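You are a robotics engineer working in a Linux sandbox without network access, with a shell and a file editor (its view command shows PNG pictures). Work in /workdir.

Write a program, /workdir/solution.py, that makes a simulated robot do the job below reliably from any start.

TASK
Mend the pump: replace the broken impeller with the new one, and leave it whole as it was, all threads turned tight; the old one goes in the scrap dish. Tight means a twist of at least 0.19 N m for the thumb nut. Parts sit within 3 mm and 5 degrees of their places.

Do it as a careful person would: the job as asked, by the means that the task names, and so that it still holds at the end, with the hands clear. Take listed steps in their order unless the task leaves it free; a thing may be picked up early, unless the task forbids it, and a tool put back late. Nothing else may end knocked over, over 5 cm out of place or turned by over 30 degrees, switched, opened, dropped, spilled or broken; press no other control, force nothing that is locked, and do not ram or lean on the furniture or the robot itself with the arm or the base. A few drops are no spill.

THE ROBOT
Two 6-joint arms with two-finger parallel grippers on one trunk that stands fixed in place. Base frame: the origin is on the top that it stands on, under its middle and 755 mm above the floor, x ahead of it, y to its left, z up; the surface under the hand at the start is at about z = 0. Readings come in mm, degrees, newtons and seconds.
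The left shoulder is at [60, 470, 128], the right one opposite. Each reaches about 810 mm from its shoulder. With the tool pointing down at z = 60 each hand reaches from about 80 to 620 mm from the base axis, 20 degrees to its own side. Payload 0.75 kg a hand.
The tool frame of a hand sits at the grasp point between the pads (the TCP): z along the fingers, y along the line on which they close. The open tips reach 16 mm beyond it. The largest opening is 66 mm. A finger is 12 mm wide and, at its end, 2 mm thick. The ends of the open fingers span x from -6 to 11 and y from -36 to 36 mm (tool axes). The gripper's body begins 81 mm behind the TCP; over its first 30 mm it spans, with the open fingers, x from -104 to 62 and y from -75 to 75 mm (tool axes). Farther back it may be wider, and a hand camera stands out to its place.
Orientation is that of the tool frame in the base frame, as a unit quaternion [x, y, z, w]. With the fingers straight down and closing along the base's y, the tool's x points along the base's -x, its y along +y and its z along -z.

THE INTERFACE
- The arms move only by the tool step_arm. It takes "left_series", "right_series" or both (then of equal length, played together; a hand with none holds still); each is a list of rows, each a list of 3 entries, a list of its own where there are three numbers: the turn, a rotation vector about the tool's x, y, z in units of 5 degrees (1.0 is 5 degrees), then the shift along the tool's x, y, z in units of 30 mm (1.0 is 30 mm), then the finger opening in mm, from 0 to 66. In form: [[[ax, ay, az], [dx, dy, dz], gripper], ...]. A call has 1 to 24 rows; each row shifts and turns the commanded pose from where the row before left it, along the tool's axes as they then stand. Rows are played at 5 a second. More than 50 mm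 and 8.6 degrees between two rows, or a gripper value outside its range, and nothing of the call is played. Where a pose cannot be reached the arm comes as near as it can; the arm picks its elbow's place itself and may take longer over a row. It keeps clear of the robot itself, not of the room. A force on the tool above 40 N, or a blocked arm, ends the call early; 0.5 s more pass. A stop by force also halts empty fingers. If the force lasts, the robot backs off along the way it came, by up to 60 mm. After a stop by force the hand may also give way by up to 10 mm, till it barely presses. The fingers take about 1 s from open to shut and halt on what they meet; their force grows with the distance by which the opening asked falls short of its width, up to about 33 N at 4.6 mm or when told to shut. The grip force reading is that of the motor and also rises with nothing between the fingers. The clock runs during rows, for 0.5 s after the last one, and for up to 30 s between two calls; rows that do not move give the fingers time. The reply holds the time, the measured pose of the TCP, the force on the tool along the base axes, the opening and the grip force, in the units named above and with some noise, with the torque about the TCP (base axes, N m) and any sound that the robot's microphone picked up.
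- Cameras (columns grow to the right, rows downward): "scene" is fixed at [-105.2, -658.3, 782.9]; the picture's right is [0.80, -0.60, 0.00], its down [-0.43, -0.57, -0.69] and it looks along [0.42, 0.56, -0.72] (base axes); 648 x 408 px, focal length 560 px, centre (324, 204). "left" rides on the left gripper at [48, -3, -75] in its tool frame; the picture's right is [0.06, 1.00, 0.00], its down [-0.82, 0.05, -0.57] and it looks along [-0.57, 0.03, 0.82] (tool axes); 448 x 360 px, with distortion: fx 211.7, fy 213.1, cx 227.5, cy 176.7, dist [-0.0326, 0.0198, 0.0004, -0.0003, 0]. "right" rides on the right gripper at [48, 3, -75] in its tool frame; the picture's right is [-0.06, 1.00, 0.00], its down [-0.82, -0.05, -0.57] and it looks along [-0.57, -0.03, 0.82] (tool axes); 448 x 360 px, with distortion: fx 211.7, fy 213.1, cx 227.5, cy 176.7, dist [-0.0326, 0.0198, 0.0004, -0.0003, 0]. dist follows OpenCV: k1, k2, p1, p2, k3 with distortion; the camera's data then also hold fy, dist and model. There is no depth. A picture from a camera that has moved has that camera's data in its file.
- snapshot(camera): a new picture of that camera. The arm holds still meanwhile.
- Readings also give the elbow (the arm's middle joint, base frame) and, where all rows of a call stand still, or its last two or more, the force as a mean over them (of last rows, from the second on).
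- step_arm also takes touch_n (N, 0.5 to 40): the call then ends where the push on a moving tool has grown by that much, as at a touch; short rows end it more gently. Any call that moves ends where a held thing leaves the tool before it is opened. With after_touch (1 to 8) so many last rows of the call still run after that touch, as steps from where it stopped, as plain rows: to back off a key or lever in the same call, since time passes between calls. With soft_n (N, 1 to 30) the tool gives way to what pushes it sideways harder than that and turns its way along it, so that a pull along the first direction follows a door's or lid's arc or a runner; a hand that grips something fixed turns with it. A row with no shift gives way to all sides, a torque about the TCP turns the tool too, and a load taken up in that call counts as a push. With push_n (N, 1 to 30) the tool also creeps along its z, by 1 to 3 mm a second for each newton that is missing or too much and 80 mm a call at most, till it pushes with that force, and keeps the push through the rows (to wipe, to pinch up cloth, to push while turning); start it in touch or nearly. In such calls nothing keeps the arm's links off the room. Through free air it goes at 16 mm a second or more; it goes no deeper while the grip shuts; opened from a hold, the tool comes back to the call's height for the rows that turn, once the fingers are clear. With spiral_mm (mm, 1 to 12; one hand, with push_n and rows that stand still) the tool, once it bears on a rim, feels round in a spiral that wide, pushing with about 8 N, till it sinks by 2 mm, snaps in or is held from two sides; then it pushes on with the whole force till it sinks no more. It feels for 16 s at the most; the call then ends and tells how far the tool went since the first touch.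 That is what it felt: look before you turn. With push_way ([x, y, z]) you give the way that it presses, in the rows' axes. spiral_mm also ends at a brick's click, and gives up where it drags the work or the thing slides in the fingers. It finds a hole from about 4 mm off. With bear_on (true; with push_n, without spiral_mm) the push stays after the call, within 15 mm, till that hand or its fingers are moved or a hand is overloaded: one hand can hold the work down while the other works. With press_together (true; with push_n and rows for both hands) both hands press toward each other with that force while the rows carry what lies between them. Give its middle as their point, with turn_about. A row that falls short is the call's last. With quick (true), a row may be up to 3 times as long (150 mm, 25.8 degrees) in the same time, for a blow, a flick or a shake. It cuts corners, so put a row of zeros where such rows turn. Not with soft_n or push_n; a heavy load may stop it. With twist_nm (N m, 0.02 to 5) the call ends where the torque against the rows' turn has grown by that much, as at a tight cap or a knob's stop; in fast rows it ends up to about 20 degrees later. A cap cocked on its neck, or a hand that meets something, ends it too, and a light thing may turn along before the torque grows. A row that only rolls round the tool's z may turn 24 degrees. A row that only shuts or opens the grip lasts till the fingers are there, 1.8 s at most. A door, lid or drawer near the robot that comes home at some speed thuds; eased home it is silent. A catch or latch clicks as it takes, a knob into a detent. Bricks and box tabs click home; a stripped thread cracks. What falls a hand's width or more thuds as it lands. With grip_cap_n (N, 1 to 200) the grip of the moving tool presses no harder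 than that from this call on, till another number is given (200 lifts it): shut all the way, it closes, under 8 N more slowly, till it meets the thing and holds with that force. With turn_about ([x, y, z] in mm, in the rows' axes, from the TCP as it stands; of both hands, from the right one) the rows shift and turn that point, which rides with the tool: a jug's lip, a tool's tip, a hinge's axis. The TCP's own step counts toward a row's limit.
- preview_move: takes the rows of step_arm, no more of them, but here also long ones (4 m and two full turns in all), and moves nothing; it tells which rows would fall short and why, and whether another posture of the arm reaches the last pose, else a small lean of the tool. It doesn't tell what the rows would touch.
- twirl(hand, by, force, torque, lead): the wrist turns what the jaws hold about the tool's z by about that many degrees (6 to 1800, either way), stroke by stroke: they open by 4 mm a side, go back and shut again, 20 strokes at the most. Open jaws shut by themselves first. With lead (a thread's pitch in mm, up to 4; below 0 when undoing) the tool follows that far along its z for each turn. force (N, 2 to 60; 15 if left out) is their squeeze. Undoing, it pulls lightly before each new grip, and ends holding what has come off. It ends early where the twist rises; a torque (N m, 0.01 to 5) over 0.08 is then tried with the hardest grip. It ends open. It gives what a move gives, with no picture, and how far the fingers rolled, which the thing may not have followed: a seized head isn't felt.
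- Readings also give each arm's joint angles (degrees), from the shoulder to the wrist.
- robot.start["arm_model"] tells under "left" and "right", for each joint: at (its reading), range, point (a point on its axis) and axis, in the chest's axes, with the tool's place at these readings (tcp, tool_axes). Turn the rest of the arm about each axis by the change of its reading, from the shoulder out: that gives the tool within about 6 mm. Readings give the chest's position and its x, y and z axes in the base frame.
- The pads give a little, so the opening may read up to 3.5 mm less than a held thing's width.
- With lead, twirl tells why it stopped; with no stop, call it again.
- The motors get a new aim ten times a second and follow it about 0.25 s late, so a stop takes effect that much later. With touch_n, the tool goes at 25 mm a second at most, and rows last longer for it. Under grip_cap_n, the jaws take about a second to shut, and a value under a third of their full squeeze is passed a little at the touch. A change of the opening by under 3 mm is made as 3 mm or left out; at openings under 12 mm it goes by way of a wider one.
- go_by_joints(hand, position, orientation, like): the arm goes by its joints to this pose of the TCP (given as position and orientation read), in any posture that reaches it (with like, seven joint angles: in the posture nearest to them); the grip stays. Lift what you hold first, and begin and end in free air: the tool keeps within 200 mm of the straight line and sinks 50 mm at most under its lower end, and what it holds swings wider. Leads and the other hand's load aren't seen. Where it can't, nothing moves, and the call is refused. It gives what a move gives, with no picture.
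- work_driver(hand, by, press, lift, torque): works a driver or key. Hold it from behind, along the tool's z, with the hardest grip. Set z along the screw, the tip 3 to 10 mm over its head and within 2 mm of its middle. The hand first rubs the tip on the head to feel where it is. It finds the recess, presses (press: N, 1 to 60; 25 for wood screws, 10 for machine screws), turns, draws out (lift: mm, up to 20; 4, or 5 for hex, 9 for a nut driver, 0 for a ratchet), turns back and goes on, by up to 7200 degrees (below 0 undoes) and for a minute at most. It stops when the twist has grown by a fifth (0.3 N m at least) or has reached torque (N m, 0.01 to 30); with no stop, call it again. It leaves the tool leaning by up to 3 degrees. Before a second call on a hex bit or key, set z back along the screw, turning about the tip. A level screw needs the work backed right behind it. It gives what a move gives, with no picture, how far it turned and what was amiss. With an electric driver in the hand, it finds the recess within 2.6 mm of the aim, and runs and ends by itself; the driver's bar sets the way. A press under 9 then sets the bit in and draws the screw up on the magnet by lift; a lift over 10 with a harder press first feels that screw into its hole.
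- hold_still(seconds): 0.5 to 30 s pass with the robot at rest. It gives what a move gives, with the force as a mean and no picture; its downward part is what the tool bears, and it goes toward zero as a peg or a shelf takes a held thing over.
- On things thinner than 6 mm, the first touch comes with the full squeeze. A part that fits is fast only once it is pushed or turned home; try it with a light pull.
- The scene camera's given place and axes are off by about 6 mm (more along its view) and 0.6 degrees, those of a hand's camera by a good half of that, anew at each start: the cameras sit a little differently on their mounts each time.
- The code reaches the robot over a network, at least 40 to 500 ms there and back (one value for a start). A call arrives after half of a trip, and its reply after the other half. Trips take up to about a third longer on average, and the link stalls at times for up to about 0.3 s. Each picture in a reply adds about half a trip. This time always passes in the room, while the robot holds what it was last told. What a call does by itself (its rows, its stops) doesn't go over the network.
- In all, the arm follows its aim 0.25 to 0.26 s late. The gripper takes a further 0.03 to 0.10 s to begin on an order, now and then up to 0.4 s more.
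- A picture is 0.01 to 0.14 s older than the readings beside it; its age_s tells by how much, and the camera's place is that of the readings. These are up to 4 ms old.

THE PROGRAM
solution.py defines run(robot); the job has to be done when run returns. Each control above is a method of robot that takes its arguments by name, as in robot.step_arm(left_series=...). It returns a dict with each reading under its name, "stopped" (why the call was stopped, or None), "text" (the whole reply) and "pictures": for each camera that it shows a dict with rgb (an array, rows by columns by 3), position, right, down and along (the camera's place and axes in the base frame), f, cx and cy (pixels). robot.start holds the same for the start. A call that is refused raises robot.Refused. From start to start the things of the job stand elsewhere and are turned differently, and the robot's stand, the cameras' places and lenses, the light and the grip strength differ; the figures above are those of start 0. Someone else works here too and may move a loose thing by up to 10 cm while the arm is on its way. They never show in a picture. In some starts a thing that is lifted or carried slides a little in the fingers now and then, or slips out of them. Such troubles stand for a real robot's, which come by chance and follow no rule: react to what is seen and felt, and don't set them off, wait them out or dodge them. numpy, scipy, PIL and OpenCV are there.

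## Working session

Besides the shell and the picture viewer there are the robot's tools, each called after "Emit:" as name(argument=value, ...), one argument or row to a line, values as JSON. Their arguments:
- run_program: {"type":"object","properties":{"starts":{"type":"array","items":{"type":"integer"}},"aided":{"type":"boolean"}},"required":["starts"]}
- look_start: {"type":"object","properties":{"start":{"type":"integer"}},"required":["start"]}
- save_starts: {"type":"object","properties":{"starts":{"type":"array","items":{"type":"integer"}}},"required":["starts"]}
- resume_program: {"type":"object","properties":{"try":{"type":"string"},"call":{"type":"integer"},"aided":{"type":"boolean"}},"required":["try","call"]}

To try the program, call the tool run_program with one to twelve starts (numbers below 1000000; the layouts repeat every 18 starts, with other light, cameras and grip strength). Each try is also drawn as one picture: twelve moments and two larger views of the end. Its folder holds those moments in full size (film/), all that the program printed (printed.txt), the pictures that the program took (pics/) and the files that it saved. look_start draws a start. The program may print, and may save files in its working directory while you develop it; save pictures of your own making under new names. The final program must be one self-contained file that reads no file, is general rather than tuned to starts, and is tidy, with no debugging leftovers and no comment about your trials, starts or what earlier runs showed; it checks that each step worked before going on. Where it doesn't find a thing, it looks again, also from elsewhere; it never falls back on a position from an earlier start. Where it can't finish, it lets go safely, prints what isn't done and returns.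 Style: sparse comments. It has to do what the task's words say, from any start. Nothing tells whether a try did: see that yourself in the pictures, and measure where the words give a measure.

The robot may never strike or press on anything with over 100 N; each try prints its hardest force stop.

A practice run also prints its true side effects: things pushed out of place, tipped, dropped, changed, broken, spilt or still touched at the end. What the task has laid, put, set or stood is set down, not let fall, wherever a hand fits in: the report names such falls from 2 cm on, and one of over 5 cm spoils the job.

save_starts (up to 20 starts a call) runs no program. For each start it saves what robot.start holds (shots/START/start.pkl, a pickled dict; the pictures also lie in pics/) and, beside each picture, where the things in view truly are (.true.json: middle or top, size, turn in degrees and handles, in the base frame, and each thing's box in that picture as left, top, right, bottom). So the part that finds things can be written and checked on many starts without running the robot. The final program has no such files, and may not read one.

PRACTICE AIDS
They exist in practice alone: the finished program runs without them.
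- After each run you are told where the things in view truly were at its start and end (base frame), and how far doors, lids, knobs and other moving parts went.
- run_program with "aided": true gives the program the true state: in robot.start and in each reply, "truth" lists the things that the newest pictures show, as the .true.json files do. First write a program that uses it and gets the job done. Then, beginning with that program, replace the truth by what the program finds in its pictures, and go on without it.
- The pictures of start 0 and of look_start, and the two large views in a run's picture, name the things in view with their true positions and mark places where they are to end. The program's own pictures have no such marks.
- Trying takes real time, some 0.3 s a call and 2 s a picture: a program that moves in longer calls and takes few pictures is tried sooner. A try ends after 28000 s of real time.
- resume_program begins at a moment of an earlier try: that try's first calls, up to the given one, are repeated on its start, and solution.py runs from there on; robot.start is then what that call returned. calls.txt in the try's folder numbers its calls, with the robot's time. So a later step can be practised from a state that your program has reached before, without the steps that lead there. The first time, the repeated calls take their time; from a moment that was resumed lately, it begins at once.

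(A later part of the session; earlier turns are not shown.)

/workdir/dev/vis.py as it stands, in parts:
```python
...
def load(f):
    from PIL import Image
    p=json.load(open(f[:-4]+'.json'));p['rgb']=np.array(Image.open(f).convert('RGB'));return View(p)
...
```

View /workdir/pics/a.png

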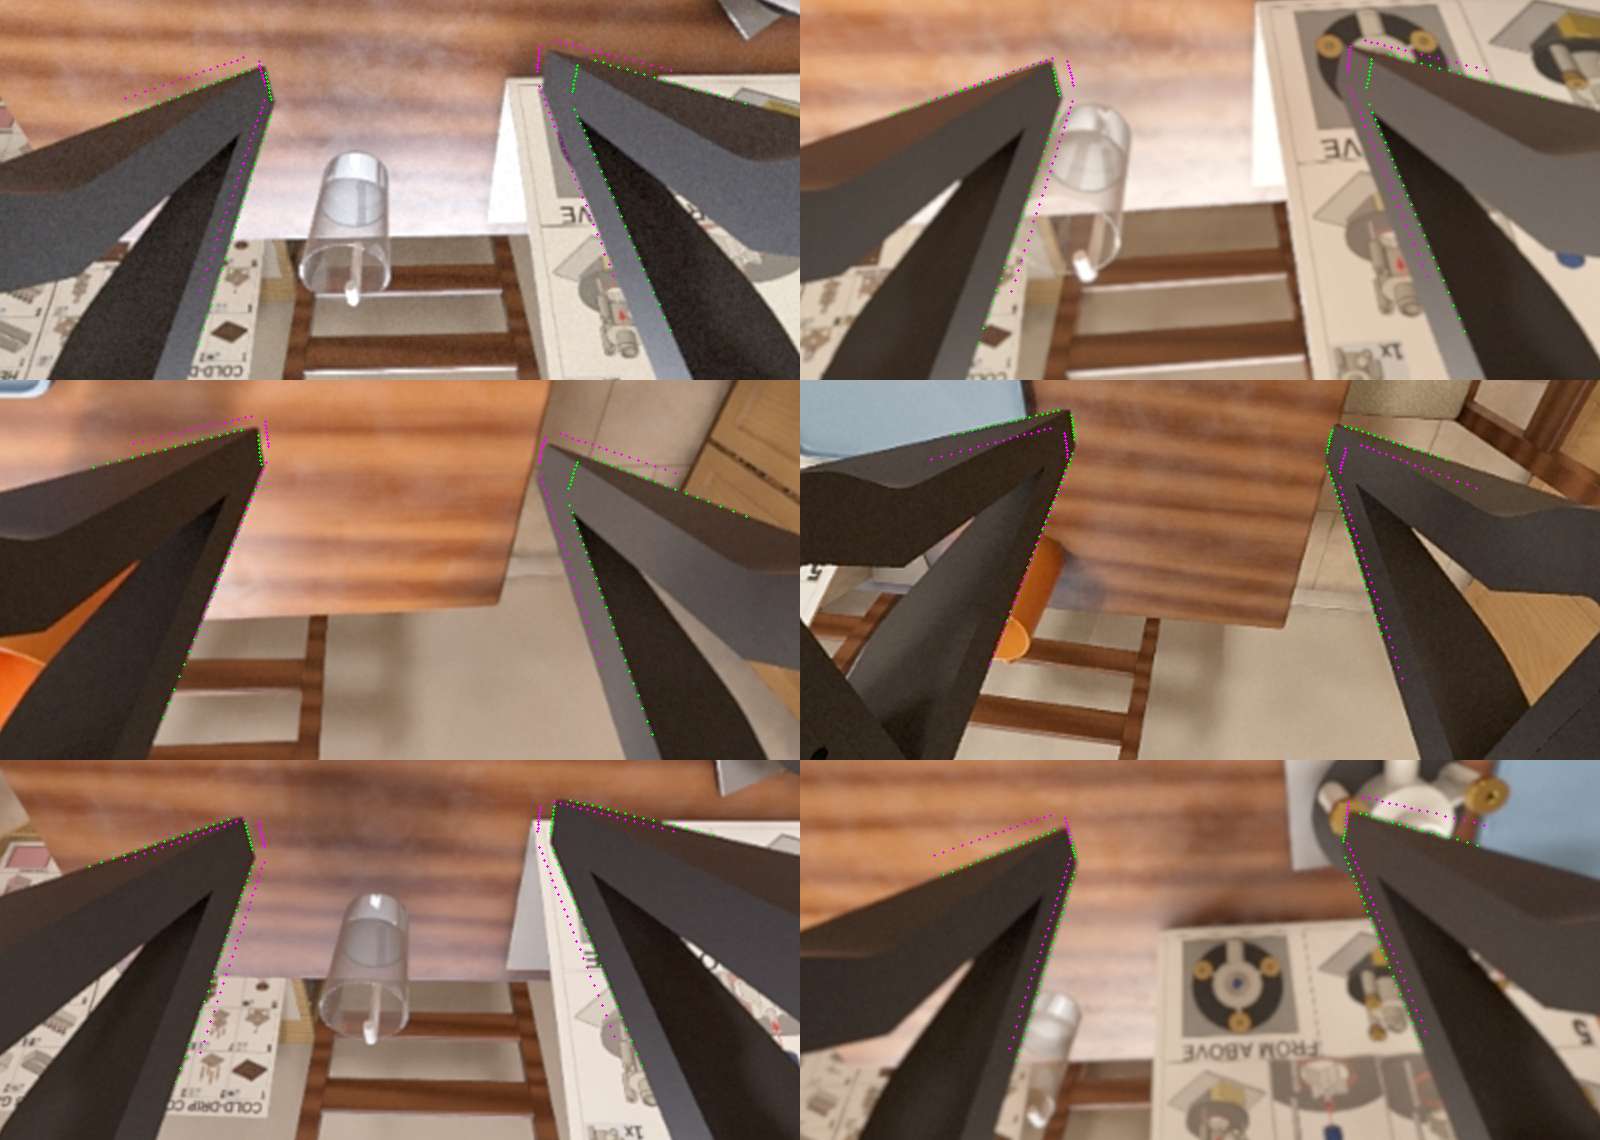

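```bash
cd /workdir; ls; ls dev dev/src runs; wc -l dev/src/*.py; cat dev/src/a_math.py dev/src/b_arm.py
```

```text
dev
pics
runs
shots
solution.py
start0
dev:
ba.py
base.py
exp1.py
geo.py
kin.py
lib.py
mont.py
rec.py
src
t1.py
t10.py
t11.py
t2.py
t3.pkl
t3.py
t4.py
t5.pkl
t5.py
t6.py
t7.py
t8.py
t9.py
vis.py

dev/src:
a_math.py
b_arm.py
c_vision.py
d_parts.py
e_hand.py

runs:
002_start1
003_start7
004_start0
004_start7
005_start7
   72 dev/src/a_math.py
  145 dev/src/b_arm.py
  221 dev/src/c_vision.py
   21 dev/src/d_parts.py
   61 dev/src/e_hand.py
  520 total
import cv2
import numpy as np
from scipy import ndimage
from scipy.optimize import least_squares
from scipy.spatial.transform import Rotation

UP = np.array([0.0, 0.0, 1.0])
DOWN = np.diag([-1.0, 1.0, -1.0])


def rot(vector):
    return Rotation.from_rotvec(vector, degrees=True).as_matrix()


def rotvec(R):
    return Rotation.from_matrix(R).as_rotvec(degrees=True)


def rz(angle):
    return rot(UP * angle)


def frame(p=(0, 0, 0), R=np.eye(3)):
    T = np.eye(4)
    T[:3, :3], T[:3, 3] = R, p
    return T


def inv(T):
    return frame(-T[:3, :3].T @ T[:3, 3], T[:3, :3].T)


def apply(T, points):
    return np.asarray(points, float) @ T[:3, :3].T + T[:3, 3]


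def shifted(T, by):
    return frame(T[:3, 3] + by, T[:3, :3])


def nudge(x):
    return frame(x[:3], rot(x[3:]))


def gap(A, B):
    """Shift (mm) and turn (degrees), along the outer axes, that lead from pose B to pose A."""
    return np.r_[A[:3, 3] - B[:3, 3], rotvec(A[:3, :3] @ B[:3, :3].T)]


def bearing(v):
    return np.degrees(np.arctan2(v[1], v[0]))


def polar(radius, angle):
    return rz(angle)[:, 0] * radius


def wrap(angle, period=360.0):
    return (angle + period / 2) % period - period / 2


def unit(v):
    return v / (np.linalg.norm(v, axis=-1, keepdims=True) + 1e-9)


def tilt(T):
    return np.degrees(np.arccos(np.clip(T[2, 2], -1, 1)))


def hand_pose(p, heading):
    """Fingers straight down; the camera looks toward the heading."""
    return frame(p, rz(heading) @ DOWN)
JOINTS = [0, 1, 3, 4, 5, 6]
SLACK = np.array([0.2, 1.15, 0.6, 0.25, 0.35, 0.3])
SAG = np.array([0.0, 0.75, 0.0, 0.0, 0.1, 0.0])


class Trouble(Exception):
    pass


class Arm:
    """One arm: its calibrated kinematics, and moves that take up the joints' friction."""

    def __init__(self, robot, side):
        self.robot, self.side = robot, side
        model = robot.start["arm_model"][side]
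        self.zero = np.array(model["at"])[JOINTS]
        self.range = np.array(model["range"])[JOINTS]
        chest = frame(robot.start["chest position"], np.array(robot.start["chest axes"]).T)
        self.points = apply(chest, np.array(model["point"])[JOINTS])
        self.axes = unit(np.array(model["axis"])[JOINTS] @ chest[:3, :3].T)
        self.flange = chest @ frame(model["tcp"], rot(rotvec(np.array(model["tool_axes"]).T)))
        self.twists = np.zeros((6, 4, 4))
        for W, axis, point in zip(self.twists, self.axes, self.points):
            W[:3, :3], W[:3, 3] = np.cross(np.eye(3), axis), np.cross(point, axis)
        self.shoulder = self.points[1]
        self.errors = np.zeros(11)
        self.lead = SAG.copy()
        self.read(robot.start)
        self.opening = self.width

    def links(self, q):
        a = np.radians(q - self.zero)[:, None, None]
        steps = np.eye(4) + np.sin(a) * self.twists + (1 - np.cos(a)) * self.twists @ self.twists
        for k in range(1, 6):
            steps[k] = steps[k - 1] @ steps[k]
        return steps

    def nominal(self, q):
        return self.links(q)[5] @ self.flange

    def jacobian(self, q):
        links = self.links(q)
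        axes = np.einsum("kij,kj->ki", links[:, :3, :3], self.axes)
        points = np.einsum("kij,kj->ki", links[:, :3, :3], self.points) + links[:, :3, 3]
        tcp = (links[5] @ self.flange)[:3, 3]
        return np.vstack([np.radians(np.cross(axes, tcp - points)).T, axes.T])

    def actual(self, q, errors=None):
        """The tool's true pose at joint readings q: joint offsets, base shift and droop."""
        e = self.errors if errors is None else errors
        offsets = e[:6].copy()
        offsets[1:3] += e[9:11] * (self.jacobian(q)[2, 1:3] / 6.0)
        return shifted(self.nominal(q + offsets), e[6:9])

    def solve(self, T, q, forward=None):
        """Joint readings near q that give pose T, or None."""
        forward, q = forward or self.actual, q.copy()
        for _ in range(40):
            miss = gap(T, forward(q))
            if np.abs(miss).max() < 0.005:
                return q
            J = self.jacobian(q)
            step = np.linalg.solve(J.T @ J + 1e-4 * np.eye(6), J.T @ miss)
            q += step * min(1.0, 20.0 / np.abs(step).max())
        return None

    def joints_for(self, T):
        side = 1 if self.side == "right" else -1
        swing = bearing(T[:2, 3] - self.shoulder[:2])
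        roll = wrap(swing - bearing(-T[:2, 0]))
        q = self.solve(T, np.array([side * swing, 20.0, 75.0, 0.0, 85.0, side * roll]))
        if q is None:
            return None
        q[5] = wrap(q[5])
        inside = np.all(q > self.range[:, 0] + 2) and np.all(q < self.range[:, 1] - 2)
        return q if inside and q[2] > 17 else None

    def read(self, reply):
        value = lambda name: np.array(reply[f"{self.side}_{name}"], float)
        pose = frame(value("position"), Rotation.from_quat(value("orientation")).as_matrix())
        rough = value("joint angles")[JOINTS]
        exact = self.solve(pose, rough, self.nominal)
        self.q = rough if exact is None else exact
        self.force, self.torque = value("contact_force"), value("ft_torque")
        self.width, self.squeeze = float(value("grip_width")), float(value("gripper_force"))
        self.reply = reply

    @property
    def pose(self):
        return self.actual(self.q)

    @property
    def position(self):
        return self.pose[:3, 3]

    @property
    def heading(self):
        return bearing(-self.pose[:2, 0])

    def play(self, aims, **options):
        """Plays joint aims as rows; returns why the call stopped, if it did."""
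        start, aim, stopped = self.q, self.q + self.lead, None
        for first in range(0, len(aims), 24):
            rows, before = [], self.nominal(aim - SAG)
            for aim in aims[first:first + 24]:
                after = self.nominal(aim - SAG)
                step, before = inv(before) @ after, after
                rows.append([(rotvec(step[:3, :3]) / 5).round(6).tolist(),
                             (step[:3, 3] / 30).round(6).tolist(), float(self.opening)])
            self.read(self.robot.step_arm(**{f"{self.side}_series": rows}, **options))
            stopped = self.reply["stopped"]
            if stopped:
                break
        self.lead = SAG.copy() if stopped else aim - self.q
        return stopped

    def path(self, T, pace, turn):
        """Joint angles along the straight line to pose T."""
        goal, start = self.joints_for(T), self.position
        if goal is None:
            raise Trouble("a place is out of reach")
        swing = np.abs(goal - self.q)[3:].max()
        n = int(np.ceil(max(np.linalg.norm(T[:3, 3] - start) / pace, swing / turn, 1)))
        steps = []
        for k in range(1, n + 1):
            q = self.q + (goal - self.q) * k / n
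            exact = self.solve(frame(start + (T[:3, 3] - start) * k / n, self.actual(q)[:3, :3]), q)
            steps.append(q if exact is None else exact)
        return steps

    def move(self, T, pace=25.0, turn=7.0, rest=0, **options):
        steps, start = self.path(T, pace, turn), self.q
        way, aims = np.zeros(6), []
        for before, q in zip([self.q] + steps, steps):
            way = np.clip(way + (q - before) / 0.15, -1, 1)
            aims.append(q + way * SLACK)
        stopped = self.play(aims + aims[-1:] * rest, **options)
        if not stopped and not options:
            slid = (np.abs(self.q - start) > 2) & (np.abs(way) == 1)
            self.lead = np.where(slid, np.clip(self.lead, (way - 0.4) * SLACK, (way + 0.4) * SLACK), self.lead)
        return stopped

    def grip(self, opening, **options):
        self.opening = opening
        return self.play([self.q + self.lead], **options)
```

```bash
cd /workdir; cat dev/src/c_vision.py dev/src/d_parts.py dev/src/e_hand.py
```

```text
ROOM, BLACK, WHITE, BRASS, STEEL, YELLOW, HOLE, BLUE, RED, PLATE, TRAY, TABLE = range(12)
COLOURS = np.array([[150, 85, 50], [50, 47, 45], [195, 190, 178], [175, 125, 35], [150, 148, 142],
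                    [190, 150, 30], [60, 50, 40], [35, 60, 140], [170, 45, 30], [200, 200, 200],
                    [120, 155, 180], [150, 85, 50]], float)
FINGER = np.array([[8.4, 0.2, 17.5], [-1.4, -0.2, 16.0], [-18.4, 4.7, -30.0], [17.3, 23.0, -30.0]])


class Solid:
    """An upright cylinder (size is a radius) or box (size is a pair of half widths) of a part."""

    def __init__(self, size, low, high, colour, edges="", at=np.eye(4)):
        self.size, self.low, self.high = size, low, high
        self.colour, self.edges, self.at = colour, edges, at
        self.round = np.isscalar(size)

    def moved(self, T):
        return Solid(self.size, self.low, self.high, self.colour, self.edges, T @ self.at)

    def depth(self, rays):
        """Where rays from the origin enter it."""
        eye = -self.at[:3, :3].T @ self.at[:3, 3]
        d = rays @ self.at[:3, :3]
        d = np.where(np.abs(d) < 1e-9, 1e-9, d)
        ends = [(np.array([[self.low], [self.high]]) - eye[2]) / d[:, 2]]
        if self.round:
            a, b = d[:, 0] ** 2 + d[:, 1] ** 2, d[:, :2] @ eye[:2]
            root = np.sqrt(np.maximum(b * b - a * (eye[:2] @ eye[:2] - self.size ** 2), 0))
            ends.append(np.array([-b - root, -b + root]) / a)
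        else:
            ends += [(np.array([[-h], [h]]) - eye[k]) / d[:, k] for k, h in enumerate(self.size)]
        enter, leave = np.min(ends, 1).max(0), np.max(ends, 1).min(0)
        return np.where((enter < leave) & (enter > 0), enter, np.inf)

    def outline(self, step):
        """Points and tangents on its top (t), bottom (b) and side (s) edges, seen from the origin."""
        eye = -self.at[:3, :3].T @ self.at[:3, 3]
        step *= np.linalg.norm(eye - UP * self.high)
        levels = [z for z, key in ((self.low, "b"), (self.high, "t")) if key in self.edges]
        points, tangents, lines = [np.zeros((0, 3))], [np.zeros((0, 3))], []
        if self.round:
            a = np.linspace(0, 2 * np.pi, int(np.clip(6.3 * self.size / step, 12, 160)), endpoint=False)
            for z in levels:
                points.append(np.c_[np.cos(a), np.sin(a), 0 * a] * self.size + UP * z)
                tangents.append(np.c_[-np.sin(a), np.cos(a), 0 * a])
            half = np.degrees(np.arccos(min(1.0, self.size / np.hypot(*eye[:2]))))
            corners = [polar(self.size, bearing(eye) + s * half) for s in (-1, 1) if half > 10]
        else:
            corners = np.array([[-1, -1, 0], [1, -1, 0], [1, 1, 0], [-1, 1, 0]]) * [*self.size, 0]
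            lines = [(corners[k - 1] + UP * z, corners[k] + UP * z) for k in range(4) for z in levels]
        if "s" in self.edges:
            lines += [(c + UP * self.low, c + UP * self.high) for c in corners]
        for a, b in lines:
            seen = np.linalg.norm(np.cross(b - a, unit((a + b) / 2 - eye)))
            n = int(np.clip(seen / step, 1, 80))
            points.append(a + (np.arange(n)[:, None] + 0.5) / n * (b - a))
            tangents.append(np.tile(unit(b - a), (n, 1)))
        return apply(self.at, np.vstack(points)), np.vstack(tangents) @ self.at[:3, :3].T


def placed(solids, T):
    return [solid.moved(T) for solid in solids]


def cast(solids, rays, backdrop=ROOM):
    depths = np.array([solid.depth(rays) for solid in solids] + [np.full(len(rays), 1e6)])
    return depths.min(0), np.array([s.colour for s in solids] + [backdrop])[depths.argmin(0)]


def tone(rgb):
    """Brightness and two colour contrasts, on a log scale."""
    r, g, b = np.moveaxis(np.log(rgb + 20.0), -1, 0)
    return np.stack([(r + g + b) / 6, r - b, 2 * g - r - b], -1)


class View:
    """A picture with its camera."""

    def __init__(self, picture):
        self.rgb = np.asarray(picture["rgb"], np.float32)
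        axes = np.column_stack([picture["right"], picture["down"], picture["along"]])
        self.stated = frame(picture["position"], rot(rotvec(axes)))
        self.pose = self.stated
        self.focal = np.array([picture["f"], picture.get("fy", picture["f"])])
        self.centre = np.array([picture["cx"], picture["cy"]]) - 0.5
        self.lens = picture.get("dist", np.zeros(5))
        self.size = np.array(self.rgb.shape[1::-1])
        self.hidden = np.zeros(self.rgb.shape[:2], bool)

    def distort(self, xy):
        k1, k2, p1, p2, k3 = self.lens
        x, y = xy[..., 0], xy[..., 1]
        r = np.minimum(x * x + y * y, 3.0)
        gain = 1 + r * (k1 + r * (k2 + r * k3))
        return np.stack([x * gain + 2 * p1 * x * y + p2 * (r + 2 * x * x),
                         y * gain + 2 * p2 * x * y + p1 * (r + 2 * y * y)], -1)

    def pixels(self, points):
        """Projects points given in the camera's frame."""
        return self.distort(points[..., :2] / np.maximum(points[..., 2:], 1.0)) * self.focal + self.centre

    def project(self, points):
        return self.pixels(apply(inv(self.pose), points))

    def rays(self, pixels):
        seen = (np.asarray(pixels, float) - self.centre) / self.focal
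        xy = seen
        for _ in range(5):
            xy = xy + seen - self.distort(xy)
        return np.concatenate([xy, np.ones_like(xy[..., :1])], -1)

    def on_level(self, pixels, z):
        d = self.rays(pixels) @ self.pose[:3, :3].T
        return self.pose[:3, 3] + d * (z - self.pose[2, 3]) / np.minimum(d[..., 2:], -0.02)

    def sample(self, pixels, image=None):
        image = np.atleast_3d(self.rgb if image is None else image)
        where = [pixels[..., 1], pixels[..., 0]]
        return np.stack([ndimage.map_coordinates(image[..., k], where, order=1, mode="nearest")
                         for k in range(image.shape[2])], -1)

    def inside(self, pixels, border=4):
        return np.all((pixels > border) & (pixels < self.size - 1 - border), -1)

    def shows(self, pixels):
        x, y = np.moveaxis(np.clip(pixels, 0, self.size - 1).astype(int), -1, 0)
        return self.inside(pixels) & ~self.hidden[y, x]

    def hide_fingers(self, mount, width, margin=3):
        front, inner, heel, outer = FINGER
        heel, shoulder = inner + 1.6 * (heel - inner), front + 0.75 * (outer - front)
        corners = np.array([front, inner, heel, heel + [0, 90, 0], shoulder + [0, 90, 0], shoulder, front])
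        rim = np.vstack([np.linspace(a, b, 8) for a, b in zip(corners, corners[1:])]) + [0, width / 2, 0]
        mask = np.zeros(self.rgb.shape[:2], np.uint8)
        for side in (-1, 1):
            cv2.fillPoly(mask, [self.pixels(apply(inv(mount), rim * [1, side, 1])).round().astype(np.int32)], 1)
        self.hidden = ndimage.binary_dilation(mask, iterations=margin)

    def find_edges(self, pixels, normals, before, after, reach):
        """Looks along the normals for the step between two colours: places and weights."""
        offsets = np.arange(-reach - 3, reach + 3.01, 0.5)
        line = pixels[:, None] + offsets[:, None] * normals[:, None]
        along = normals[:, None, ::-1] * [-0.9, 0.9]
        colour = (self.sample(line - along) + self.sample(line) + self.sample(line + along)) / 3
        level = np.einsum("nkc,nc->nk", tone(colour), unit(tone(COLOURS[after]) - tone(COLOURS[before])))
        rise = level[:, 8:-4] - level[:, 4:-8]
        rows = np.arange(len(pixels))
        index = (rise * np.exp(-0.6 * (offsets[6:-6] / reach) ** 2)).argmax(1)
        strength, index = rise[rows, index], index + 6
        for _ in range(2):
            window = colour[rows[:, None], np.clip(index[:, None] + np.arange(-4, 5), 0, len(offsets) - 1)]
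            step = window[:, -1] - window[:, 0]
            slope = np.maximum(np.einsum("nkc,nc->nk", np.diff(window, axis=1), unit(step)), 0) ** 2
            offset = offsets[index] + slope @ (np.arange(8) / 2 - 1.75) / (slope.sum(1) + 1e-9)
            index = np.clip(np.round(2 * (offset - offsets[0])).astype(int), 0, len(offsets) - 1)
        weight = np.clip((strength - 0.03) / 0.1, 0, 1) * np.clip(np.linalg.norm(step, axis=1) / 30, 0, 1)
        return pixels + offset[:, None] * normals, weight

    def normals(self, points, tangents):
        return unit(self.pixels(points + 0.1 * tangents) - self.pixels(points))[:, ::-1] * [1, -1]

    def contour(self, solids, around, backdrop, clear=2.5):
        """Visible edge points of solids in the camera's frame, with the colours on either side."""
        points, tangents = map(np.vstack, zip(*[s.outline(2.2 / self.focal[0]) for s in solids if s.edges]))
        keep = (points[:, 2] > 20) & self.shows(self.pixels(points))
        points, tangents = points[keep], tangents[keep]
        scene = solids + around
        keep = cast(scene, points / points[:, 2:])[0] > points[:, 2] - 0.5
        points, normals = points[keep], self.normals(points[keep], tangents[keep])
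        probes = self.pixels(points) + np.array([-clear, -0.3, 0.3, clear])[:, None, None] * normals
        far, before, after, beyond = cast(scene, self.rays(probes).reshape(-1, 3), backdrop)[1].reshape(4, -1)
        keep = (far == before) & (after == beyond) & (COLOURS[before] != COLOURS[after]).any(1)
        return points[keep], normals[keep], before[keep], after[keep]


class Fit:
    """Moves a part's pose, within a spread, till its outline lies on the edges in the views."""

    def __init__(self, views, solids, guess, spread, around=(), backdrop=ROOM, reaches=(8, 5, 3, 2, 2), clear=2.5):
        self.pose, self.score, self.count, self.marks = guess, 0.0, 0, []
        self.information = np.zeros((6, 6))
        prior = np.diag(1 / np.array(spread, float) ** 2)
        for reach in reaches:
            self.marks = []
            for view in views:
                T = inv(view.pose) @ self.pose
                points, normals, before, after = view.contour(
                    placed(solids, T), placed(around, inv(view.pose)), backdrop, clear)
                if len(points):
                    found, weight = view.find_edges(view.pixels(points), normals, before, after, reach)
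                    self.marks.append((view, apply(inv(T), points), normals, found, weight))
            if not self.marks:
                return
            weight = np.concatenate([mark[4] for mark in self.marks])
            for _ in range(4):
                misses = self.misses(self.pose)
                J = np.column_stack([(self.misses(self.pose @ nudge(0.02 * e)) - misses) / 0.02 for e in np.eye(6)])
                w = weight / (1 + (4 * misses / reach) ** 2) / (0.4 * reach) ** 2
                self.information = J.T @ (w[:, None] * J)
                away = gap(inv(guess) @ self.pose, np.eye(4))
                self.pose = self.pose @ nudge(-np.linalg.solve(self.information + prior, J.T @ (w * misses) + prior @ away))
        self.good = weight * (np.abs(self.misses(self.pose)) < 1.0)
        self.count, self.score = self.good.sum(), self.good.mean()

    def misses(self, pose):
        return np.concatenate([((view.project(apply(pose, points)) - found) * normals).sum(1)
                               for view, points, normals, found, _ in self.marks])


def finger_edges(view, mount, width, reach):
    """The fingers' outline in the tool's frame, and where the picture shows it."""
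    front, inner, heel, outer = FINGER + [0, width / 2, 0]
    points, tangents = [], []
    for side in (-1, 1):
        for a, b, first, last, n in ((front, inner, 0.2, 0.8, 8), (inner, heel, 0.05, 0.95, 24), (outer, front, 0.4, 0.92, 16)):
            points.append((a + np.linspace(first, last, n)[:, None] * (b - a)) * [1, side, 1])
            tangents.append(np.tile(unit(a - b) * [side, 1, side], (n, 1)))
    points, seen = np.vstack(points), apply(inv(mount), np.vstack(points))
    normals = view.normals(seen, np.vstack(tangents) @ mount[:3, :3])
    colours = np.ones(len(points), int)
    found, weight = view.find_edges(view.pixels(seen), normals, BLACK * colours, WHITE * colours, reach)
    return view, points, normals, found, weight * view.inside(found)
STUD_ANGLES = (0, 115, -115)
STUDS = [polar(52, angle) for angle in STUD_ANGLES]
FLANGE_Z, NUT_Z, STUD_TOP = 56.0, 96.0, 103.0

MOTOR = [Solid((68, 75), 0, 6, PLATE, "t"), Solid(63, 50, 56, BLACK, "tbs"), Solid(45, 6, 50, BLACK),
         Solid((21, 36), 6, 44, YELLOW, at=frame((-41, 0, 0)))]
OUTLET = frame((0, 0, 20.5), rot((0, -90, 0)))
HOUSING = [Solid(32, 0, 40, WHITE, "tbs"), Solid(15, 40, 68, WHITE, "t"), Solid(16.2, 40, 63, WHITE),
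           Solid(11, 67.99, 68.01, HOLE, "t"), Solid(10.5, 20, 53, WHITE, "s", OUTLET), Solid(11.7, 53, 64, WHITE, "", OUTLET)]
for _angle, _stud in zip(STUD_ANGLES, STUDS):
    HOUSING += [Solid(9, 2, 40, WHITE, "ts", frame(_stud)), Solid((10, 2), 4, 36, WHITE, "", frame(0.7 * _stud, rz(_angle)))]
NUT = [Solid(12.6, 7, 16, BRASS, "t"), Solid(8, 0, 7, BRASS), Solid(3.35, 15.99, 16.01, HOLE, "t")]


def pump_model(nuts=(0, 1, 2), housing=True):
    solids = list(MOTOR)
    if housing:
        solids += placed(HOUSING, frame(UP * FLANGE_Z))
    for k in nuts:
        solids += placed(NUT, frame(STUDS[k] + UP * NUT_Z))
    return solids
class Hand(Arm):
    """An arm with its camera; it calibrates itself on what it sees."""

    def __init__(self, robot, side):
        super().__init__(robot, side)
        self.stated_mount = inv(self.nominal(self.q)) @ View(robot.start["pictures"][side]).stated
        self.mount = self.stated_mount
        self.finger_marks, self.sightings = [], []

    def look(self):
        view = View(self.robot.snapshot(camera=self.side)["pictures"][self.side])
        q = self.solve(view.stated @ inv(self.stated_mount), self.q, self.nominal)
        view.q, view.width = self.q if q is None else q, self.width
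        return self.locate(view)

    def locate(self, view):
        view.pose = self.actual(view.q) @ self.mount
        view.hide_fingers(self.mount, view.width)
        return view

    def finger_misses(self, mount):
        return np.concatenate([((view.pixels(apply(inv(mount), points)) - found) * normals).sum(1) * np.sqrt(weight)
                               for view, points, normals, found, weight in self.finger_marks])

    def fit_mount(self, views):
        """Finds where the camera sits from the fingers' outline."""
        x = np.zeros(6)
        for reach in (18, 12, 8, 5, 3, 2):
            self.finger_marks = [finger_edges(view, self.mount, view.width, reach) for view in views]
            x = least_squares(lambda x: np.r_[self.finger_misses(self.stated_mount @ nudge(x)), x / [6, 6, 6, 0.3, 0.3, 0.3]],
                              x, loss="cauchy", f_scale=reach / 4).x
            self.mount = self.stated_mount @ nudge(x)
        self.finger_mount = self.mount

    def sight(self, view, fit, centre):
        """Keeps a sighting of the fixed landmark."""
        about = np.eye(6)
        about[:3, 3:] = np.radians(np.cross(np.eye(3), -np.asarray(centre, float)))
        covariance = about @ np.linalg.inv(fit.information + 1e-3 * np.eye(6)) @ about.T
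        covariance += np.diag([0.15, 0.15, 0.15, 0.05, 0.05, 0.05]) ** 2
        whiten = np.linalg.cholesky(np.linalg.inv(covariance)).T
        self.sightings.append((view.q, inv(view.pose) @ fit.pose @ frame(centre), frame(centre), whiten))

    def calibrate(self, landmark):
        """Fits the arm's errors, the camera's mount and the landmark's place to the sightings."""
        def unpack(x):
            return x[:11], self.finger_mount @ nudge(x[11:17]), frame((x[17], x[18], 0), rz(x[19]))

        def misses(x):
            errors, mount, place = unpack(x)
            out = [errors / [2, 1.5, 1.5, 4, 4, 4, 8, 8, 8, 0.5, 0.5], x[11:17] / [1, 1, 1, 0.3, 0.3, 0.3]]
            out.append(gap(inv(self.finger_mount) @ mount, np.eye(4))[2:3] / 0.5)
            for q, seen, centre, whiten in self.sightings:
                out.append(whiten @ gap(inv(place @ centre) @ self.actual(q, errors) @ mount @ seen, np.eye(4)))
            return np.concatenate(out)

        x = np.r_[self.errors, gap(inv(self.finger_mount) @ self.mount, np.eye(4)), landmark[:2, 3], bearing(landmark[:2, 0])]
        result = least_squares(misses, x, loss="soft_l1", f_scale=2.0, max_nfev=15)
        self.errors, self.mount, landmark = unpack(result.x)
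        self.residual = result.fun
        return landmark
```

```bash
cd /workdir; cat dev/rec.py dev/lib.py; cat dev/exp1.py 2>/dev/null | head -120; cat dev/t11.py; cat dev/mont.py
```

```text
class Rec:
    def __init__(s, robot):
        s._r=robot; s.start=robot.start; s.Refused=robot.Refused; s.log=[('start',{},s._slim(robot.start))]
    def _slim(s,r): return dict(r)
    def __getattr__(s,name):
        f=getattr(s._r,name)
        def g(**kw):
            r=f(**kw); s.log.append((name,kw,s._slim(r))); return r
        return g
    def dump(s):
        import pickle; pickle.dump(s.log,open('rec.pkl','wb'))
import glob,pickle,sys,os
for f in sorted(glob.glob('/workdir/dev/src/[a-y]_*.py')): exec(compile(open(f).read(),f,'exec'))
from PIL import Image
np.set_printoptions(precision=2, suppress=True, linewidth=200)
class Fake:
    def __init__(s,start): s.start=start
def rec(run): return pickle.load(open(glob.glob(f'/workdir/runs/{run}*/rec.pkl')[0],'rb'))
def viewat(h,L,i):
    j=i
    while h.side+'_position' not in L[j][2]: j-=1
    h.read(L[j][2]); h.robot.snapshot=lambda camera: L[i][2]
    return h.look()
def up(v,scale=3,gamma=1.0): return cv2.resize((255*(v.rgb/255)**gamma).astype(np.uint8),None,fx=scale,fy=scale,interpolation=cv2.INTER_CUBIC)
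def dots(im,u,scale=3,col=(0,255,0)):
    for x,y in (np.asarray(u).reshape(-1,2)+0.5)*scale-0.5:
        if abs(x)<1e4 and abs(y)<1e4: cv2.circle(im,(int(round(x)),int(round(y))),1,col,-1)
    return im
def showfit(f,v,scale=3,im=None):
    im=up(v,scale) if im is None else im; k=0
    for view,P,n,found,w in f.marks:
        g=f.good[k:k+len(P)]>.3; k+=len(P)
        if view is v:
            u=v.project(apply(f.pose,P)); dots(im,u[g],scale); dots(im,u[~g],scale,(255,0,255))
    return im
def showmodel(v,solids,scale=3,im=None,col=(0,255,0)):
    im=up(v,scale) if im is None else im
    S=placed(solids,inv(v.pose))
    for s in S:
        s2=Solid(s.size,s.low,s.high,s.colour,'tbs',s.at); P,_=s2.outline(3/212)
        P=P[cast(S,P/P[:,2:])[0]>P[:,2]-.5]; dots(im,v.pixels(P),scale,col)
    return im
def crop(im,u,r,scale=3):
    x,y=(np.array(u)*scale).astype(int); r=int(r*scale); p=np.pad(im,((r,r),(r,r),(0,0)))
    x=np.clip(x,0,im.shape[1]);y=np.clip(y,0,im.shape[0])
    return p[y:y+2*r,x:x+2*r].copy()
def label(im,t): return cv2.putText(np.ascontiguousarray(im),str(t),(3,14),0,0.45,(0,255,255),1)
def save(ims,f='a',cols=2):
    if not isinstance(ims,list): ims=[ims]
    h=max(i.shape[0] for i in ims);w=max(i.shape[1] for i in ims);cols=min(cols,len(ims))
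    W=np.zeros((h*((len(ims)+cols-1)//cols),w*cols,3),np.uint8)
    for k,i in enumerate(ims): W[(k//cols)*h:(k//cols)*h+i.shape[0],(k%cols)*w:(k%cols)*w+i.shape[1]]=i
    Image.fromarray(W).save(f'/workdir/pics/{f}.png')
def run(robot):
    robot=Rec(robot)
    try: main(robot)
    finally: robot.dump()
def line(a,q1,n):
    return [a.q+(q1-a.q)*k/n for k in range(1,n+1)]
def main(robot):
    np.set_printoptions(precision=2, suppress=True, linewidth=200)
    a=Arm(robot,'right')
    rng=np.random.default_rng(0)
    for mode in range(4):
      for trial in range(5):
        T=hand_pose([350,-150,200]+rng.uniform(-40,40,3),50+rng.uniform(-30,30))
        q1=a.joints_for(T); d=np.sign(q1-a.q)
        n=int(max(3,np.abs(q1-a.q).max()/3))
        a.play([q+d*SLACK for q in line(a,q1,n)]+[q1+d*SLACK])
        out=[]
        for it in range(6):
            e=q1-a.q; g=gap(T,a.pose); out.append(np.round(g[:3],1).tolist())
            s=np.clip(e/0.04,-1,1)
            if mode==0: a.play([q1+a.lead]*2)
            if mode==1: a.play([q1+s*SLACK]*2)
            if mode==2: a.play([q1+s*SLACK]*3+[q1]*1)
            if mode==3:
                amp=SLACK*1.3
                a.play([q1+amp*(-1)**k*(1-k/14) for k in range(12) for _ in range(2)][:23]+[q1]) if it==0 else None
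                if it>0:
                    a.lead=np.zeros(6); a.play([q1+amp*(-1)**k*(1-k/14) for k in range(12) for _ in range(2)][:23]+[q1])
        out.append(np.round(gap(T,a.pose),1).tolist())
        print(mode,out)
    print('.'*1600)
from lib import *
ims=[]
for s,side in ((8,'right'),(10,'right'),(12,'left'),(7,'left'),(16,'right'),(1,'right')):
    st=pickle.load(open(f'../shots/{s}/start.pkl','rb'))
    h=Hand(Fake(st),side); L=[('start',{},st)]; v=viewat(h,L,0); h.fit_mount([v])
    im=up(v,2,.7); _,P,n,f,w=h.finger_marks[0]
    dots(im,v.pixels(apply(inv(h.mount),P)),2); dots(im,v.pixels(apply(inv(h.stated_mount),P)),2,(255,0,255)); ims.append(im[220:600,50:850])
    print(s,side,h.width,{k:x for k,x in st['pictures'][side].items() if k in('f','fy','cx','cy','dist')})
save(ims)
import sys
from PIL import Image, ImageDraw
def mont(files,out,cols=3,scale=1.0,crop=None):
    ims=[]
    for f in files:
        im=Image.open(f).convert('RGB')
        if crop: im=im.crop(crop)
        im=im.resize((int(im.width*scale),int(im.height*scale)),Image.BICUBIC)
        ImageDraw.Draw(im).text((3,3),f.split('/')[-1][:-4],fill=(0,255,0))
        ims.append(im)
    w=max(i.width for i in ims);h=max(i.height for i in ims)
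    W=Image.new('RGB',(w*min(cols,len(ims)),h*((len(ims)+cols-1)//cols)))
    for k,im in enumerate(ims): W.paste(im,((k%cols)*w,(k//cols)*h))
    W.save(out)
if __name__=='__main__':
    import argparse
    p=argparse.ArgumentParser();p.add_argument('files',nargs='+');p.add_argument('-o',default='/workdir/pics/m.png');p.add_argument('-c',type=int,default=3);p.add_argument('-s',type=float,default=1);p.add_argument('--crop')
    a=p.parse_args()
    mont(a.files,a.o,a.c,a.s,tuple(map(int,a.crop.split(','))) if a.crop else None)
```

```bash
cd /workdir; cat dev/t10.py; ls runs/005_start7 runs/004_start7 runs/004_start0; cat runs/004_start7/calls.txt | head -50; python3 -c "
import json;d=json.load(open('shots/7/pics/000_scene.true.json'));print(json.dumps(d)[:3000])"; ls shots/7 shots/7/pics
```

```text
from lib import *
import time
ims=[]
for s in range(18):
    st=pickle.load(open(f'../shots/{s}/start.pkl','rb'))
    o=[]
    for side in ('right','left'):
        h=Hand(Fake(st),side); L=[('start',{},st)]; v=viewat(h,L,0); t=time.time(); h.fit_mount([v]); m=h.finger_misses(h.mount)
        o+=[gap(h.mount,h.stated_mount),h.mount[:3,3],np.median(np.abs(m)).round(2),(np.abs(m)<1).mean().round(2)]
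    print(s,*o)
    if s<2:
        h.locate(v); im=up(v,2); im[cv2.resize(v.hidden.astype(np.uint8),None,fx=2,fy=2)>0,2]=150; ims.append(im)
for run,P in (('004_start7',frame((360,-110,0),rz(-4))),('004_start0',frame((229,-112,0),rz(11)))):
    L=rec(run); h=Hand(Fake(L[0][2]),'right'); h.fit_mount([viewat(h,L,i) for i in (0,2,152)])
    for i in (2,4,78,80,82,88,90,92,94,96,108,116,124,132,138,140,142,144,146,148,150,152):
        v=viewat(h,L,i); t=time.time()
        if i==2:
            f=max((Fit([v],pump_model(),shifted(P,[dx,dy,0]),[20,20,10,5,5,5],reaches=(16,12,8,5,3,2)) for dx in (-15,0,15) for dy in (-15,0,15)),key=lambda f:f.count)
        else: f=Fit([v],pump_model(),P,[5,5,5,2,2,2])
        t1=time.time();h.sight(v,f,[0,0,80]); e=gap(f.pose@frame([0,0,100]),P@frame([0,0,100])); P=h.calibrate(P)
        if i<95 or i>140: print(i,round(f.count),f.score.round(2),e,round(t1-t,2),round(time.time()-t1,2))
    print(h.errors,gap(h.mount,h.finger_mount),P[:2,3],bearing(P[:2,0]),h.residual[18:].std())
    v=viewat(h,L,158);im=up(v,2); im[cv2.resize(v.hidden.astype(np.uint8),None,fx=2,fy=2)>0,2]=150; ims.append(im)
save(ims)
runs/004_start0:
calls.txt
film
film.png
pics
printed.txt
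rec.pkl
solution.py

runs/004_start7:
calls.txt
film
film.png
pics
printed.txt
rec.pkl
solution.py

runs/005_start7:
calls.txt
film
film.png
pics
printed.txt
rec.pkl
solution.py
1 2.2 s step_arm
2 2.2 s snapshot
3 3.4 s step_arm
4 3.5 s snapshot
5 4.3 s step_arm
6 5.0 s step_arm
7 5.8 s step_arm
8 5.8 s snapshot
9 6.7 s step_arm
10 7.4 s step_arm
11 8.2 s step_arm
12 8.2 s snapshot
13 9.0 s step_arm
14 9.8 s step_arm
15 10.5 s step_arm
16 10.6 s snapshot
17 11.4 s step_arm
18 12.2 s step_arm
19 12.9 s step_arm
20 13.0 s snapshot
21 13.8 s step_arm
22 14.5 s step_arm
23 15.3 s step_arm
24 15.3 s snapshot
25 16.1 s step_arm
26 16.9 s step_arm
27 17.7 s step_arm
28 17.7 s snapshot
29 18.5 s step_arm
30 19.3 s step_arm
31 20.0 s step_arm
32 20.1 s snapshot
33 20.9 s step_arm
34 21.6 s step_arm
35 22.4 s step_arm
36 22.5 s snapshot
37 23.2 s step_arm
38 24.1 s step_arm
39 24.9 s step_arm
40 24.9 s snapshot
41 25.7 s step_arm
42 26.5 s step_arm
43 27.2 s step_arm
44 27.3 s snapshot
45 28.1 s step_arm
46 28.9 s step_arm
47 29.6 s step_arm
48 29.7 s snapshot
49 30.5 s step_arm
50 31.2 s step_arm
{"time_s": 0.0, "things": [{"name": "drain pump motor", "centre": [360.0, -110.0, 52.0], "size": [150.0, 136.0, 103.0], "yaw": -94.0, "tilt": 0, "foot_top_z": [0.0, 103.0], "box": [269, 187, 341, 237]}, {"name": "new impeller", "centre": [291.0, 144.0, 16.0], "size": [42.0, 42.0, 20.0], "yaw": -151.0, "tilt": 0, "foot_top_z": [6.0, 26.0], "box": [270, 277, 287, 295]}, {"name": "pump housing", "centre": [358.0, -110.0, 90.0], "size": [112.0, 126.0, 68.0], "yaw": -94.0, "tilt": 0, "foot_top_z": [56.0, 124.0], "box": [285, 174, 328, 213]}, {"name": "thumb nut", "centre": [412.0, -114.0, 104.0], "size": [25.0, 25.0, 16.0], "yaw": -94.0, "tilt": 0, "foot_top_z": [96.0, 112.0], "box": [283, 170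, 293, 180]}, {"name": "thumb nut", "centre": [342.0, -61.0, 104.0], "size": [25.0, 25.0, 16.0], "yaw": -94.0, "tilt": 0, "foot_top_z": [96.0, 112.0], "box": [296, 192, 307, 202]}, {"name": "thumb nut", "centre": [335.0, -155.0, 104.0], "size": [25.0, 25.0, 16.0], "yaw": -94.0, "tilt": 0, "foot_top_z": [96.0, 112.0], "box": [317, 170, 327, 180]}, {"name": "pump scrap", "top": [249.0, -330.0, 4.0], "size": [122.0, 92.0], "yaw": -99.0}, {"name": "scrap dish", "centre": [249.0, -330.0, 15.0], "size": [130.0, 100.0, 30.0], "yaw": -99.0, "tilt": 0, "foot_top_z": [0.0, 30.0], "box": [351, 148, 402, 191]}, {"name": "large fountain tier", "centre": [60.0, -140.0, 16.0], "size": [126.0, 126.0, 32.0], "yaw": -81.0, "tilt": 0, "foot_top_z": [0.0, 32.0], "box": [387, 224, 436, 263]}, {"name": "drain pump leaflet", "centre": [595.0, -100.0, 133.0], "size": [420.0, 193.0, 265.0], "yaw": -90.0, "tilt": 0, "foot_top_z": [0.0, 265.0], "box": [146, 60, 298, 246]}]}
shots/7:
pics
start.pkl

shots/7/pics:
000_left.json
000_left.png
000_left.true.json
000_right.json
000_right.png
000_right.true.json
000_scene.json
000_scene.png
000_scene.true.json
```

View /workdir/start0/pics/000_scene.png

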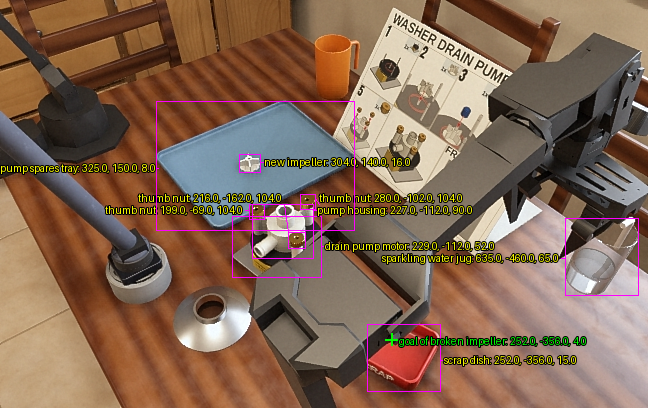

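```bash
cd /workdir; python3 dev/mont.py $(for s in $(seq 0 17); do echo shots/$s/pics/000_right.png; done) -c 5 -s 0.7
```

```text
(no output)
```

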